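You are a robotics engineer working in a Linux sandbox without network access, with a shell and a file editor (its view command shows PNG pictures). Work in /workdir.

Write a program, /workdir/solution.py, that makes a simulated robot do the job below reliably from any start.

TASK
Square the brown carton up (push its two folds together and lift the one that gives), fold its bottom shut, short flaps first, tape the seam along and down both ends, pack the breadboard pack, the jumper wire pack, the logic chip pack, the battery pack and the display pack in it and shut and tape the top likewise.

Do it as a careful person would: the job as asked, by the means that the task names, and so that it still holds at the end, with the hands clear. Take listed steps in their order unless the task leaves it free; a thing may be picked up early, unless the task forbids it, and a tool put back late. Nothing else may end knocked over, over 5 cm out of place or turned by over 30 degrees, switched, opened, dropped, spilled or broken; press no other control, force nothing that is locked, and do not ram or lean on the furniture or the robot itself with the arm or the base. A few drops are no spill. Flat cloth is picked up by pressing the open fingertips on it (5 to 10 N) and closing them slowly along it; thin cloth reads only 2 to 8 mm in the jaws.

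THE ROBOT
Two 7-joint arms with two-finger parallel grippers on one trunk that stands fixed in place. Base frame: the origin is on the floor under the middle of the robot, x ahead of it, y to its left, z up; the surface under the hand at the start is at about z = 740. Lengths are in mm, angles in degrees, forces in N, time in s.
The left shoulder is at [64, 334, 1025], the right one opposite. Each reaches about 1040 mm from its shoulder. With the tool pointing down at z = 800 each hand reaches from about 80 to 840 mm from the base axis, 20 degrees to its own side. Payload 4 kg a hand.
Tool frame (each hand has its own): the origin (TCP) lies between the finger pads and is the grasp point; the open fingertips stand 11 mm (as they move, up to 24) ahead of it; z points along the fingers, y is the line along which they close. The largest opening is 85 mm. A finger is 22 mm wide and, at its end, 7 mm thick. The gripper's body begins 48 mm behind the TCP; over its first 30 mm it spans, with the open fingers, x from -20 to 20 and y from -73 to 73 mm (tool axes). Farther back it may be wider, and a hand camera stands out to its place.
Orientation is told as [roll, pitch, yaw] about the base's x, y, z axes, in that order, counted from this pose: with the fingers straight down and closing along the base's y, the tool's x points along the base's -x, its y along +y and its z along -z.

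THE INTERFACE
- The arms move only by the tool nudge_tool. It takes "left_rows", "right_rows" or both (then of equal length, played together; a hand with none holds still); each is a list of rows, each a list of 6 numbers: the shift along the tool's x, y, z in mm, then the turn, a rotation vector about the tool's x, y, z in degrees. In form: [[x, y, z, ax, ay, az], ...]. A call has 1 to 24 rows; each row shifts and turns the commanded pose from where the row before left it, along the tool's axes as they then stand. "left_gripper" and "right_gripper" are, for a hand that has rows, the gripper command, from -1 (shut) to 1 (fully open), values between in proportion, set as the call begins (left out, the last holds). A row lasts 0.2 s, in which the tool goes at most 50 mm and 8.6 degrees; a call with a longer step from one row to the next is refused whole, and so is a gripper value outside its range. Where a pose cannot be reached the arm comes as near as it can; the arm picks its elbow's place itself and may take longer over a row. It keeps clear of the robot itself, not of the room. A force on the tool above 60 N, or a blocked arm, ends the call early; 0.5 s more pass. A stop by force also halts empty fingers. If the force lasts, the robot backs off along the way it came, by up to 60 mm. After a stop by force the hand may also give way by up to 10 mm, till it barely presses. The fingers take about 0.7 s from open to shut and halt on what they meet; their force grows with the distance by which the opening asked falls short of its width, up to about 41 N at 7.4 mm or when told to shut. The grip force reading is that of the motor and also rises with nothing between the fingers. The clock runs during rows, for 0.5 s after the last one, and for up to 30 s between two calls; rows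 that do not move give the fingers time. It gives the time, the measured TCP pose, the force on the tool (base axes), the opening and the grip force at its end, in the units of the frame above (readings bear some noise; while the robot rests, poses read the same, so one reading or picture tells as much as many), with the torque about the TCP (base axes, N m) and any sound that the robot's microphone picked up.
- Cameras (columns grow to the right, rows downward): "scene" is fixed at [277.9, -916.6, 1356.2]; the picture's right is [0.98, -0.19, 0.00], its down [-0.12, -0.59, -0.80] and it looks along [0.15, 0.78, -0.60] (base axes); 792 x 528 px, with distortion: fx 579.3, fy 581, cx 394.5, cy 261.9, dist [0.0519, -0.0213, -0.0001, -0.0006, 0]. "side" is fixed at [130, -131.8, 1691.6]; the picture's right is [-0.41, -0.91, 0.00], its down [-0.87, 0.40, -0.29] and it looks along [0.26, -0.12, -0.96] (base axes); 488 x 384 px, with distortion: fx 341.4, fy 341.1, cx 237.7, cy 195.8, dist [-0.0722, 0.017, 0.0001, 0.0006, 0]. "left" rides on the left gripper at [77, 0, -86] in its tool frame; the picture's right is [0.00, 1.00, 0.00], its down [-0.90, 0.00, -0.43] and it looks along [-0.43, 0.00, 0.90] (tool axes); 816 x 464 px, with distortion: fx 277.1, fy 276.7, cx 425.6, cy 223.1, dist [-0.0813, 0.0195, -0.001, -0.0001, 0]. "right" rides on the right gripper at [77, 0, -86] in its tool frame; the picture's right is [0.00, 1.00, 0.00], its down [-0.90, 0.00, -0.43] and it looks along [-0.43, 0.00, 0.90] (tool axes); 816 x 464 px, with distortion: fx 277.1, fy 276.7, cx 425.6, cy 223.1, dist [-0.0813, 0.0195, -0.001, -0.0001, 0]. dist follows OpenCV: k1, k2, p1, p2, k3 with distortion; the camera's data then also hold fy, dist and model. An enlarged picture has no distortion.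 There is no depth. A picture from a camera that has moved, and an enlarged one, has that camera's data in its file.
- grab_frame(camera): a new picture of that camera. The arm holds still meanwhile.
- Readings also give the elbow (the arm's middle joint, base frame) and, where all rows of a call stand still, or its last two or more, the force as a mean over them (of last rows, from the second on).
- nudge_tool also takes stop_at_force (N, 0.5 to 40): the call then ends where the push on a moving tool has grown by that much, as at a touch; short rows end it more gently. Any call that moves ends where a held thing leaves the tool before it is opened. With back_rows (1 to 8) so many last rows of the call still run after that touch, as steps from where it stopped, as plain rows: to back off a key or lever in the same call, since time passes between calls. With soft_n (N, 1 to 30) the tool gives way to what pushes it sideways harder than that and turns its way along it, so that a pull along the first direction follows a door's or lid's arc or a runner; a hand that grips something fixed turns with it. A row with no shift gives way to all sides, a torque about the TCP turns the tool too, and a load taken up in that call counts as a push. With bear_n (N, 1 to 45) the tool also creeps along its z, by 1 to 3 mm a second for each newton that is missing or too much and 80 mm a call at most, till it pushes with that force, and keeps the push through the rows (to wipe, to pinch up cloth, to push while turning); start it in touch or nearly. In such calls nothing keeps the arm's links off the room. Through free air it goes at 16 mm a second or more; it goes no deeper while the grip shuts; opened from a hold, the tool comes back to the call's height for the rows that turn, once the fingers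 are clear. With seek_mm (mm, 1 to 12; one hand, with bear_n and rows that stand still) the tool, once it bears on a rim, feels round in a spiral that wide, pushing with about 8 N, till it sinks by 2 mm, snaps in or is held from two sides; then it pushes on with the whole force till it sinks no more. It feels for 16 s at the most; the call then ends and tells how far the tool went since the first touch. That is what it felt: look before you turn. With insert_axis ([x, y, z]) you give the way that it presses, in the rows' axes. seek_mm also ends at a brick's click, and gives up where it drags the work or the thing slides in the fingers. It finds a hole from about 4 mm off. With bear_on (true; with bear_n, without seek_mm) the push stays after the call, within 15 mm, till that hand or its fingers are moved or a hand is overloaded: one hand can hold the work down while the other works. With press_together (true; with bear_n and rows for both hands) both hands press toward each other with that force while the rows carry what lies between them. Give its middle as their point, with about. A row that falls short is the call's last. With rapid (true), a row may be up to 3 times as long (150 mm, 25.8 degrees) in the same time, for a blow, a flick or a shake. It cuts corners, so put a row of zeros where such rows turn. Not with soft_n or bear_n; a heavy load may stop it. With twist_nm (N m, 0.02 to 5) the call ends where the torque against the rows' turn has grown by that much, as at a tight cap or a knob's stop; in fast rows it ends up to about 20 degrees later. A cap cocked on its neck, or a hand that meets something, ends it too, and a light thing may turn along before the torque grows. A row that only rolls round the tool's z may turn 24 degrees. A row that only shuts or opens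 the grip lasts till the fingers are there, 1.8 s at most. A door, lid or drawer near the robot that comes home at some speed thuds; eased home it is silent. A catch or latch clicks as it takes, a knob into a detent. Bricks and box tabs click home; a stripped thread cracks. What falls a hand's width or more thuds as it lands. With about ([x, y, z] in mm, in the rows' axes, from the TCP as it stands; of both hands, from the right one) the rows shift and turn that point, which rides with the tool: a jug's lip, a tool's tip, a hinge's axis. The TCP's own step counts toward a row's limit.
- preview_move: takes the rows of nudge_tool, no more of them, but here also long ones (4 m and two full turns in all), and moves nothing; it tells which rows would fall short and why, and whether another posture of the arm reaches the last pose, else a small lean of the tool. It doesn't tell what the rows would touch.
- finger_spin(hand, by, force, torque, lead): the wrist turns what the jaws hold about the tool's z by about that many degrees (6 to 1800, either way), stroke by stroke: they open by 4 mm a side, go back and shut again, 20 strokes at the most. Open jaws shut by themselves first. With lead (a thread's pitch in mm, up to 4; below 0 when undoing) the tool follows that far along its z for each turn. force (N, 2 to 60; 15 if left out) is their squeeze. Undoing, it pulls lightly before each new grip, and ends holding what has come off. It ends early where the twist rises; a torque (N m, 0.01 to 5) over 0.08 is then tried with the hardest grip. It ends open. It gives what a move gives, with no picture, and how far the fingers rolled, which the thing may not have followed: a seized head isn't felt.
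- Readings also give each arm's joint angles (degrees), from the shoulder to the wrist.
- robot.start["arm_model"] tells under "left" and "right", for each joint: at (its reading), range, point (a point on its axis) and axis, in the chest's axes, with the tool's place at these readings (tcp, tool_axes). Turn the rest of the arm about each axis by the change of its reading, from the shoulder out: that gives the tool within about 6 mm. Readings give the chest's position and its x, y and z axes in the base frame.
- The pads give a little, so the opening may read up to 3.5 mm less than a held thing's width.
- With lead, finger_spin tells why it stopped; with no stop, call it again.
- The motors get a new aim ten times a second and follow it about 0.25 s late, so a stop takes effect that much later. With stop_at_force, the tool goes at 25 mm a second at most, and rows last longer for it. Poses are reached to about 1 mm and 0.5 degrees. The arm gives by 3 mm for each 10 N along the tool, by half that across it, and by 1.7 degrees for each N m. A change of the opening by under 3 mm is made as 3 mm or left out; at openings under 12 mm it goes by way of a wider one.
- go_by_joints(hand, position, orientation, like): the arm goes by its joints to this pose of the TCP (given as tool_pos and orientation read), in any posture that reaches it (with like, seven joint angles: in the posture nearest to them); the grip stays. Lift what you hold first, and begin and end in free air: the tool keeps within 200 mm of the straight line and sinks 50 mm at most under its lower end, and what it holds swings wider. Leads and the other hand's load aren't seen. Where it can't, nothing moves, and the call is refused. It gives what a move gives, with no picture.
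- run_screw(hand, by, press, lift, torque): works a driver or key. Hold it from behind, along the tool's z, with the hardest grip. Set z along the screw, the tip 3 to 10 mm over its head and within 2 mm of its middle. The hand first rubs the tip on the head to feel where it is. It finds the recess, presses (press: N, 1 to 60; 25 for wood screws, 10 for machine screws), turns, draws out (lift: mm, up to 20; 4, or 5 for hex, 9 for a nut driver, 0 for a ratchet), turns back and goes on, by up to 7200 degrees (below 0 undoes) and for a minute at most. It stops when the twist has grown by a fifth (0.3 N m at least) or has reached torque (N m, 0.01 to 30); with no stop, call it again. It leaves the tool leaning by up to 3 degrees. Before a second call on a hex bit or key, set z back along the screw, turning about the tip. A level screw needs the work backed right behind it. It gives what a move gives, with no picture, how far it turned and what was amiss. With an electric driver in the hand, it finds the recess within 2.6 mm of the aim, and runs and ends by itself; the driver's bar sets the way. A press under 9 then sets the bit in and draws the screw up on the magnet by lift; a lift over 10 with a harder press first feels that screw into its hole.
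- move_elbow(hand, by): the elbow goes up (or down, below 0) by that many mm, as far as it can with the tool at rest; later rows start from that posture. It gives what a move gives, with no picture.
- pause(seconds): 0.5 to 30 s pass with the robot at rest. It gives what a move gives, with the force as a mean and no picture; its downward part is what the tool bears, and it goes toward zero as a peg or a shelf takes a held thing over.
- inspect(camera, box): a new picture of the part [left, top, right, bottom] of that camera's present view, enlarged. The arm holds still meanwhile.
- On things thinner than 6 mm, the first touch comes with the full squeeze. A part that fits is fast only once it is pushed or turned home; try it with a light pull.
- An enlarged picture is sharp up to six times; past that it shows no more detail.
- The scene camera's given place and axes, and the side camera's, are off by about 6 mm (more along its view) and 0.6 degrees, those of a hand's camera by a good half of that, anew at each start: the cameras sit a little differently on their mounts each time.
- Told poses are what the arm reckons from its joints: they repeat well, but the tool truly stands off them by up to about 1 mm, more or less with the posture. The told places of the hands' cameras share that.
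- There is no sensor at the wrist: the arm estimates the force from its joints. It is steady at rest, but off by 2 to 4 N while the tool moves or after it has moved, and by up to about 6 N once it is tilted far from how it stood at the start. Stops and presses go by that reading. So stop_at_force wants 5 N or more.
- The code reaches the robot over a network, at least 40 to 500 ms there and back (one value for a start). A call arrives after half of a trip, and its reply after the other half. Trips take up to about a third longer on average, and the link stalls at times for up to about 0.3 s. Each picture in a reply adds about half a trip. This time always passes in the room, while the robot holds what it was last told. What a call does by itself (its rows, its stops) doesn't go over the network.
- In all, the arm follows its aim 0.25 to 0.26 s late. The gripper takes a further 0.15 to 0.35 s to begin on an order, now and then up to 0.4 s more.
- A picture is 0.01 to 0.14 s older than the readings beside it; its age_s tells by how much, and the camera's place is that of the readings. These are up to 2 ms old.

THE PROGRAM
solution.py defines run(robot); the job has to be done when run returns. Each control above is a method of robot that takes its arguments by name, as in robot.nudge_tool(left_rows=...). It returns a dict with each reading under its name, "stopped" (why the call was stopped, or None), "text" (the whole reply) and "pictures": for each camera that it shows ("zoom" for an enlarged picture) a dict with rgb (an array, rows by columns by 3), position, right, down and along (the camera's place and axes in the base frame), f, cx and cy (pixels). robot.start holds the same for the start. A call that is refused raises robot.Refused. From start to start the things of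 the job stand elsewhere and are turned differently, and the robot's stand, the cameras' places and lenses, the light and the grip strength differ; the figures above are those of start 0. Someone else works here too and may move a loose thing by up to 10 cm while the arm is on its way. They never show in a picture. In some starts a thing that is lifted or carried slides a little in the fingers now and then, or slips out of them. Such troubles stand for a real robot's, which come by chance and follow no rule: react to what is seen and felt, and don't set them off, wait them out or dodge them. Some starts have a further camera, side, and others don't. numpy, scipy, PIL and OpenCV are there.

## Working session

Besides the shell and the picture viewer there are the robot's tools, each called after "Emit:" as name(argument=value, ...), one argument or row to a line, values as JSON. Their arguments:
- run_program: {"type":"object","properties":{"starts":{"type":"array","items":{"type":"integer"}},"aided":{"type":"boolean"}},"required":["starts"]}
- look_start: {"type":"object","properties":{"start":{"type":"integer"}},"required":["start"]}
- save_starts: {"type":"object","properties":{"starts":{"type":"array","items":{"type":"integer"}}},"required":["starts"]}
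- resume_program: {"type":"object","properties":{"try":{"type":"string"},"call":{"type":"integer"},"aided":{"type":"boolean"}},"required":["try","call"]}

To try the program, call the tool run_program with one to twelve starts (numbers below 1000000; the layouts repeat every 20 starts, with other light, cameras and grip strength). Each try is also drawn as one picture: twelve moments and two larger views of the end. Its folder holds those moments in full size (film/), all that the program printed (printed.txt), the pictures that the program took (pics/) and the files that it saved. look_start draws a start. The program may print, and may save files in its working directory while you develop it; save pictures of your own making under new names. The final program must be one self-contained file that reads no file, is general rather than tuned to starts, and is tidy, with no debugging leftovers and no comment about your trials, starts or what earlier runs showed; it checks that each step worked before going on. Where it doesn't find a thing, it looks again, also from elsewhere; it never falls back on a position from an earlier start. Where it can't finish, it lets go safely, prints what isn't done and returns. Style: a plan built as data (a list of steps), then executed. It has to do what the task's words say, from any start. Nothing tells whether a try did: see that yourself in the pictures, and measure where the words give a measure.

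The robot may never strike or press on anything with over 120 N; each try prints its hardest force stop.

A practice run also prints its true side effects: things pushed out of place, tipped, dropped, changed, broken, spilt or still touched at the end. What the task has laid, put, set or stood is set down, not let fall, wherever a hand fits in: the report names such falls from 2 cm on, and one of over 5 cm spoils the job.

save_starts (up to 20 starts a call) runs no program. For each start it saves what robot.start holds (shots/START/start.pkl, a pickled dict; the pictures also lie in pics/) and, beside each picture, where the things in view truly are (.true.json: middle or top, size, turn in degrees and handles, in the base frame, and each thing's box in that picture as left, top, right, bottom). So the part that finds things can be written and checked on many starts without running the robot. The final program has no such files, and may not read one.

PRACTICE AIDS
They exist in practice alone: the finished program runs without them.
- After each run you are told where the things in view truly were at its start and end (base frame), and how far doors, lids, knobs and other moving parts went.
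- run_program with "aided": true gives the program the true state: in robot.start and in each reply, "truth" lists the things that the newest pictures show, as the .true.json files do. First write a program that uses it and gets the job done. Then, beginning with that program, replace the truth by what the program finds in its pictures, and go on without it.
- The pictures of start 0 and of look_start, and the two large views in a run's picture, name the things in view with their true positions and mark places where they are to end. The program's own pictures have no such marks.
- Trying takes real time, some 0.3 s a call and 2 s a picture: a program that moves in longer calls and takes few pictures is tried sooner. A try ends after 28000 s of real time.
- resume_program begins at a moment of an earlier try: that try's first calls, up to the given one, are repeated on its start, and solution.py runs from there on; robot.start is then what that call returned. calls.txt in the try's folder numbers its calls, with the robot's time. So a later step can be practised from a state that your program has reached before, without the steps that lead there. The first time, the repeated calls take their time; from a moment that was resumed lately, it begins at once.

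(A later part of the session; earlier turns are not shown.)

View /workdir/view/a.png

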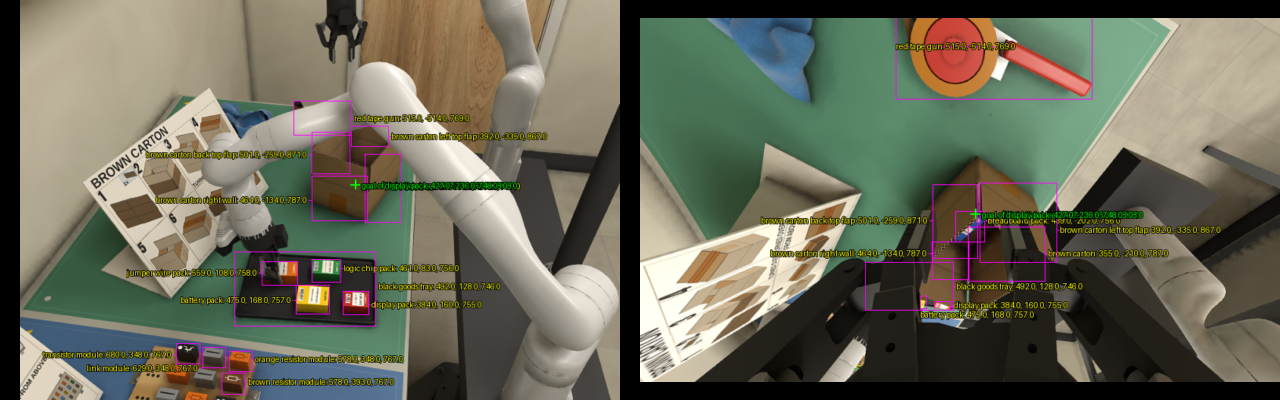

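```bash
cd /workdir && wc -l src/*.py dev/*.py
```

```text
   304 src/a_base.py
    69 src/b_model.py
    70 src/c_eyes.py
    25 src/c_truth.py
   113 src/c_view.py
   430 src/d_job.py
    92 src/z_dev.py
    32 dev/col.py
    62 dev/dry.py
    24 dev/dry2.py
    25 dev/e1.py
    26 dev/e10.py
    35 dev/e11.py
    13 dev/e12.py
    20 dev/e13.py
    14 dev/e14.py
    31 dev/e15.py
    11 dev/e16.py
    15 dev/e17.py
    16 dev/e18.py
    35 dev/e19.py
    23 dev/e2.py
    23 dev/e20.py
    21 dev/e21.py
    24 dev/e3.py
    53 dev/e4.py
    16 dev/e5.py
    21 dev/e6.py
    14 dev/e7.py
    20 dev/e8.py
    23 dev/e9.py
    19 dev/ik3.py
    37 dev/kin.py
    41 dev/kin2.py
    26 dev/lay.py
    39 dev/lib0.py
   220 dev/lib1.py
     5 dev/m1.py
    32 dev/m2.py
     9 dev/m3.py
    21 dev/m4.py
    10 dev/mg.py
    16 dev/mont.py
    19 dev/opt1.py
    13 dev/opt2.py
    26 dev/opt3.py
    33 dev/vt.py
  2266 total
```

```bash
cd /workdir && cat src/a_base.py src/b_model.py
```

```text
"""Square a flat carton, tape its bottom shut, pack five packs in it and tape its top shut.

Lengths are in mm, angles in degrees, forces in N. Poses are 4x4 matrices in the base frame.
"""
import re
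from contextlib import suppress

import cv2
import numpy as np
from scipy.optimize import least_squares
from scipy.spatial.transform import Rotation

TABLE = 740.0
HANDS = ('left', 'right')
SIDE = {'left': 1, 'right': -1}
SHOULDER = {'left': np.array([64., 334., 1025.]), 'right': np.array([64., -334., 1025.])}
UPPER_ARM, FOREARM = 421.0, 314.5
WRIST = 310.0       # from the grasp point back to the wrist
FINGER = 11.0       # half the width of a finger
OPEN = 85.0
CAMERA_AT = np.array([77., 0., -86.])


class Trouble(Exception):
    """A step did not go as it should."""


class OutOfReach(Trouble):
    """An arm fell short of a pose."""


class Dropped(Trouble):
    """A held thing has left the fingers."""


# ---------------------------------------------------------------- geometry

inv = np.linalg.inv
norm = np.linalg.norm
DOWN = np.diag([-1., 1., -1.])


def cos(a):
    return np.cos(np.radians(a))


def sin(a):
    return np.sin(np.radians(a))


def wrap(a, period=360):
    return (a + period / 2) % period - period / 2


def heading(v):
    return float(np.degrees(np.arctan2(v[1], v[0])))


def Rx(a):
    return np.array([[1, 0, 0], [0, cos(a), -sin(a)], [0, sin(a), cos(a)]])


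def Ry(a):
    return np.array([[cos(a), 0, sin(a)], [0, 1, 0], [-sin(a), 0, cos(a)]])


def Rz(a):
    return np.array([[cos(a), -sin(a), 0], [sin(a), cos(a), 0], [0, 0, 1]])


def T(position=(0, 0, 0), rotation=None):
    pose = np.eye(4)
    pose[:3, 3] = position
    if rotation is not None:
        pose[:3, :3] = rotation
    return pose


def at(frame, points):
    """Points given in a frame, in that frame's parent."""
    return np.asarray(points, float) @ frame[:3, :3].T + frame[:3, 3]


def raised(pose, height):
    return T([0, 0, height]) @ pose


def step_between(a, b):
    """The shift and the turn from pose a to pose b, in a's axes."""
    d = inv(a) @ b
    return np.r_[d[:3, 3], Rotation.from_matrix(d[:3, :3]).as_rotvec(degrees=True)]


def swing(lean, toward):
    return Rz(toward) @ Ry(lean) @ Rz(-toward)


def attitude(facing, lean=0., toward=0.):
    """Tool axes with the camera on the side `facing` and the wrist leaning toward `toward`."""
    return swing(lean, toward) @ Rz(facing + 180) @ DOWN


def lean_and_facing(pose):
    """The inverse of attitude(), with the lean as a vector."""
    up = -pose[:3, 2]
    lean, toward = np.degrees(np.arccos(np.clip(up[2], -1, 1))), heading(up)
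    return lean * np.array([cos(toward), sin(toward)]), heading(swing(lean, toward).T @ pose[:3, 0])


def tip_ahead(opening):
    """How far the fingertips stand ahead of the grasp point."""
    return 11 + 57.15 * (np.sqrt(1 - (opening / 114.3 - 0.087) ** 2) - 0.754)


def tips_at(point, axes, opening):
    """The pose that has the middle of the fingertips at a point."""
    return T(np.asarray(point, float) - axes[:, 2] * tip_ahead(opening), axes)


def touching(point, normal, axes, opening):
    """The pose whose foremost fingertip edge lies at a point of a surface with this normal."""
    normal = np.asarray(normal, float)
    shift = sum(axes[:, i] * half * np.tanh(6 * axes[:, i] @ normal)
                for i, half in ((0, FINGER), (1, opening / 2 + 7)))
    return tips_at(np.asarray(point, float) + shift, axes, opening)


def plain_posture(hand, pose):
    """The joint angles that reach a pose with the elbow up and the wrist bent forward."""
    reach = at(pose, [0, 0, -WRIST]) - SHOULDER[hand]
    bend = np.degrees(np.arccos(np.clip((reach @ reach - UPPER_ARM ** 2 - FOREARM ** 2) / (2 * UPPER_ARM * FOREARM), -1, 1)))
    pitch = heading([reach[2], norm(reach[:2])]) - heading([UPPER_ARM + FOREARM * cos(bend), FOREARM * sin(bend)])
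    wrist = (Rz(heading(reach)) @ Ry(pitch + bend)).T @ pose[:3, :3] @ Rz(180)
    swivel, tilt, roll = Rotation.from_matrix(wrist).as_euler('ZYZ', degrees=True)
    side = SIDE[hand]
    return np.array([-side * heading(reach), pitch, 0, bend, side * swivel, tilt, side * roll])


# ---------------------------------------------------------------- the arms

class Arms:
    """Moves the hands through lists of poses and keeps the newest readings."""

    def __init__(self, robot):
        self.robot = robot
        self.now = robot.start
        self.aimed = {}                         # the commanded poses
        self.facing = {}                        # their facing, counted on past a full turn
        self.bearing = {}                       # poses with which a hand keeps pressing
        self.holding = {h: 0 for h in HANDS}    # the width of what a hand holds
        self.sounds = []
        for hand in HANDS:
            self.take_stock(hand)

    def call(self, name, **args):
        try:
            reply = getattr(self.robot, name)(**args)
        except self.robot.Refused as refusal:
            raise Trouble('%s was refused: %s' % (name, refusal))
        if 'left_tool_pos' in reply:
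            self.now = reply
        self.sounds += re.findall(r'heard: (.*)', reply['text'])
        dev.called(self, name, reply)  #dev
        return reply

    def pose(self, hand):
        turn = Rotation.from_euler('xyz', self.now[hand + '_orientation'], degrees=True)
        return T(self.now[hand + '_tool_pos'], turn.as_matrix() @ DOWN)

    def force(self, hand):
        return np.array(self.now[hand + '_wrist_force'], float)

    def opening(self, hand):
        return self.now[hand + '_opening']

    def give(self, hand):
        """How far the hand is pushed off its commanded place."""
        return self.pose(hand)[:3, 3] - self.aimed[hand][:3, 3]

    def is_near(self, hand, pose):
        step = step_between(self.aimed[hand], pose)
        return norm(step[:3]) < 20 and norm(step[3:]) < 5

    def outward(self, hand, pose):
        return heading(pose[:3, 3] - SHOULDER[hand])

    def take_stock(self, hand):
        """Read the pose, and from the last joint how far the wrist is wound."""
        self.aimed[hand] = pose = self.pose(hand)
        wound = self.outward(hand, pose) - SIDE[hand] * self.now[hand + '_joint angles'][6]
        self.facing[hand] = wound + wrap(lean_and_facing(pose)[1] - wound)

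    def knots(self, hand, poses):
        """Position, lean and facing of each pose, rolling the way that the wrist can."""
        knots, last = [], self.facing[hand]
        for pose in poses:
            lean, facing = lean_and_facing(pose)
            middle = last if abs(wrap(facing - last)) < 30 else self.outward(hand, pose)
            last = middle + wrap(facing - middle)
            knots.append(np.r_[pose[:3, 3], lean, last])
        return knots

    @staticmethod
    def pose_of(knot):
        return T(knot[:3], attitude(knot[5], norm(knot[3:5]), heading(knot[3:5])))

    def divide(self, goals, step, turn):
        """Cut the hands' ways into rows of equal number."""
        count = max(len(poses) for poses in goals.values())
        knots = {h: self.knots(h, [self.aimed[h]] + p + p[-1:] * (count - len(p))) for h, p in goals.items()}
        ways = {h: k[:1] for h, k in knots.items()}
        for i in range(count):
            rows = 1
            while True:
                parts = {h: np.linspace(k[i], k[i + 1], rows + 1) for h, k in knots.items()}
                need = max(max(norm(p[1, :3] - p[0, :3]) / step, abs(p[1, 5] - p[0, 5]) / 20,
                               max(norm(step_between(self.pose_of(a), self.pose_of(b))[3:])
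                                   for a, b in zip(p, p[1:])) / turn) for p in parts.values())
                if need <= 1.001:
                    break
                rows = max(rows + 1, int(rows * need))
            for hand, part in parts.items():
                ways[hand] += list(part[1:])
        return ways

    def move(self, left=None, right=None, lw=None, rw=None, step=45., turn=8., wait=0, **options):
        """Go through poses with either hand or both; lw and rw are openings, set at the outset.

        Returns True if a touch that was asked for ended the move.
        """
        goals, openings = {}, {'left': lw, 'right': rw}
        for hand, poses in (('left', left), ('right', right)):
            if poses is not None:
                self.bearing.pop(hand, None)
                goals[hand] = list(poses) if isinstance(poses, list) else [poses]
            elif hand in self.bearing or openings[hand] is not None:
                goals[hand] = [self.bearing.get(hand, self.aimed[hand])]
        ways = {h: way + way[-1:] * wait for h, way in self.divide(goals, step, turn).items()}
        grips = {h + '_gripper': float(np.clip(w / 42.5 - 1, -1, 1)) for h, w in openings.items() if w is not None}
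        done, total = 0, len(next(iter(ways.values()))) - 1
        while done < total:
            end = min(total, done + 24)
            rows = {}
            for hand, way in ways.items():
                poses = [self.pose_of(knot) for knot in way[done:end + 1]]
                rows[hand + '_rows'] = [step_between(a, b).tolist() for a, b in zip(poses, poses[1:])]
                self.aimed[hand], self.facing[hand] = poses[-1], way[end][5]
            reply = self.call('nudge_tool', **rows, **grips, **options)
            short = 'out of reach' in reply['text']
            if reply['stopped'] or short:
                for hand in HANDS if reply['stopped'] else ways:
                    self.take_stock(hand)
            self.check_holds()
            if short:
                raise OutOfReach('a pose was out of reach')
            if reply['stopped'] and 'left the tool' in reply['text']:
                row = min(total, done + int(re.search(r'stopped in row (\d+)', reply['text']).group(1)))
                rest = {h: [self.pose_of(k) for k in way[row:]] for h, way in ways.items() if h not in self.bearing}
                return self.move(**rest, lw=lw, rw=rw, step=max(step, 20.), turn=8.3, **options)
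            if reply['stopped'] and 'as was asked' in reply['text']:
                return True
            if reply['stopped']:
                raise Trouble('the arm was stopped: %s' % reply['stopped'])
            done, grips = end, {}
        return False

    def move_one(self, hand, poses=None, opening=None, **options):
        return self.move(**{hand: poses, hand[0] + 'w': opening}, **options)

    def check_holds(self):
        for hand, width in self.holding.items():
            if width and self.opening(hand) < width / 2:
                self.holding[hand] = 0
                raise Dropped('the %s hand lost what it held' % hand)

    def keep_pressing(self, hand):
        self.bearing[hand] = self.aimed[hand]

    def fly(self, hand, pose):
        """Go to a pose by the joints, into the plain posture."""
        angles = Rotation.from_matrix(pose[:3, :3] @ DOWN).as_euler('xyz', degrees=True)
        self.call('go_by_joints', hand=hand, position=pose[:3, 3].tolist(), orientation=angles.tolist(),
                  like=plain_posture(hand, pose).tolist())
        self.take_stock(hand)

    def go(self, **goals):
        """Move through free air; a hand whose wrist has turned over rises first and then goes by the joints."""
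        for hand in HANDS:
            joints, goal = self.now[hand + '_joint angles'], goals.get(hand)
            if goal is not None and (joints[5] < 0 or abs(joints[4]) > 120):
                rise = goal[2, 3] - self.aimed[hand][2, 3]
                if rise > 20:
                    with suppress(OutOfReach):
                        self.move_one(hand, raised(self.aimed[hand], rise))
                self.fly(hand, goal)
        self.move(**goals)

    def pause(self, seconds):
        self.call('pause', seconds=seconds)

    def picture(self, camera):
        return self.call('grab_frame', camera=camera)['pictures'][camera]


# ---------------------------------------------------------------- the things

LENGTH, WIDTH = 107.0, 76.5         # from the carton's middle to the middle of its end and long walls
CARD = 1.8                          # half the thickness of the card
FLAP = 75.0
LONG_HINGE, SHORT_HINGE = 46.0, 42.0
LID = LONG_HINGE + CARD             # from the carton's middle to the outside of its shut flaps
ROLLER = 12.0                       # radius of the tape gun's roller
ROLLER_AT = np.array([141.5, -51., 0.])
HANDLE_AT = np.array([-45., -19.3, 0.])
HUB, HUB_AT = 36.7, np.array([35.5, 8.7, 24.5])      # radius and middle of the red disc in the roll
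GUN_HEIGHT = 29.0                   # of the gun's middle, as it lies on its side
TAB = 55.0                          # how far the tape runs down each end
TRAY_FLOOR = TABLE + 4

# length, width, height; hue of its colour; the stack that it goes on
PACKS = {'breadboard pack': ((86, 56, 18), 215, 0), 'jumper wire pack': ((76, 44, 28), 24, 1),
         'logic chip pack': ((62, 42, 24), 125, 1), 'battery pack': ((66, 50, 26), 49, 0),
         'display pack': ((52, 40, 22), 2, 0)}


class Carton:
    """The squared carton. Its frame has x across, y along the seam and z toward the end being worked on."""

    def __init__(self, frame):
        self.frame = frame
        self.skew = 0.0
        self.flaps = np.zeros(4)        # how far each is folded in: left, right (long), near, far (short)
        self.under = np.zeros(4)        # those of the other end

    def top(self):
        """The frame of the upper flaps' outside, once they are shut."""
        return self.frame @ T([0, 0, LID])

    def points(self):
        return np.array([corner for panel in self.panels() for corner in panel])

    def panels(self):
        """The corners of the four walls and the eight flaps, in the carton's frame."""
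        across = WIDTH * np.array([cos(self.skew), sin(self.skew), 0])
        along, z = np.array([0, LENGTH, 0]), np.array([0, 0, 1.])
        end_out = np.array([-sin(self.skew), cos(self.skew), 0])
        walls = [(-across, along, np.array([-1., 0, 0]), LONG_HINGE, 1.0),
                 (across, along, np.array([1., 0, 0]), LONG_HINGE, 1.0),
                 (-along, across, -end_out, SHORT_HINGE, 0.94), (along, across, end_out, SHORT_HINGE, 0.94)]
        panels = []
        for i, (middle, half, out, hinge, share) in enumerate(walls):
            panels.append([middle + a * half + b * hinge * z for a, b in ((-1, -1), (1, -1), (1, 1), (-1, 1))])
            for sign, fold in ((1, self.flaps[i]), (-1, self.under[i])):
                root, reach = middle + sign * hinge * z, FLAP * (sign * z * cos(fold) - out * sin(fold))
                panels.append([root + a * share * half + b * reach for a, b in ((-1, 0), (1, 0), (1, 1), (-1, 1))])
        return panels

    def rest_height(self, axes):
        """The height of the middle when the carton, turned like this, touches the table."""
        heights = self.points() @ axes[2]
        low = heights < heights.min() + 1
        return TABLE - heights.min() + (CARD if low.sum() > 8 else 0)


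# The tool's pose in the gun's frame (x to the nose, z up as it lies) when it takes the handle.
GUN_GRIP = T(HANDLE_AT, attitude(0, 32, 180))


def gun_upright(u, z, lean):
    """The gun's pose in the frame of the carton's top, with its roller at (0, u, z)."""
    return T([0, u, z], Rx(-lean) @ Ry(90)) @ T(-ROLLER_AT)
```

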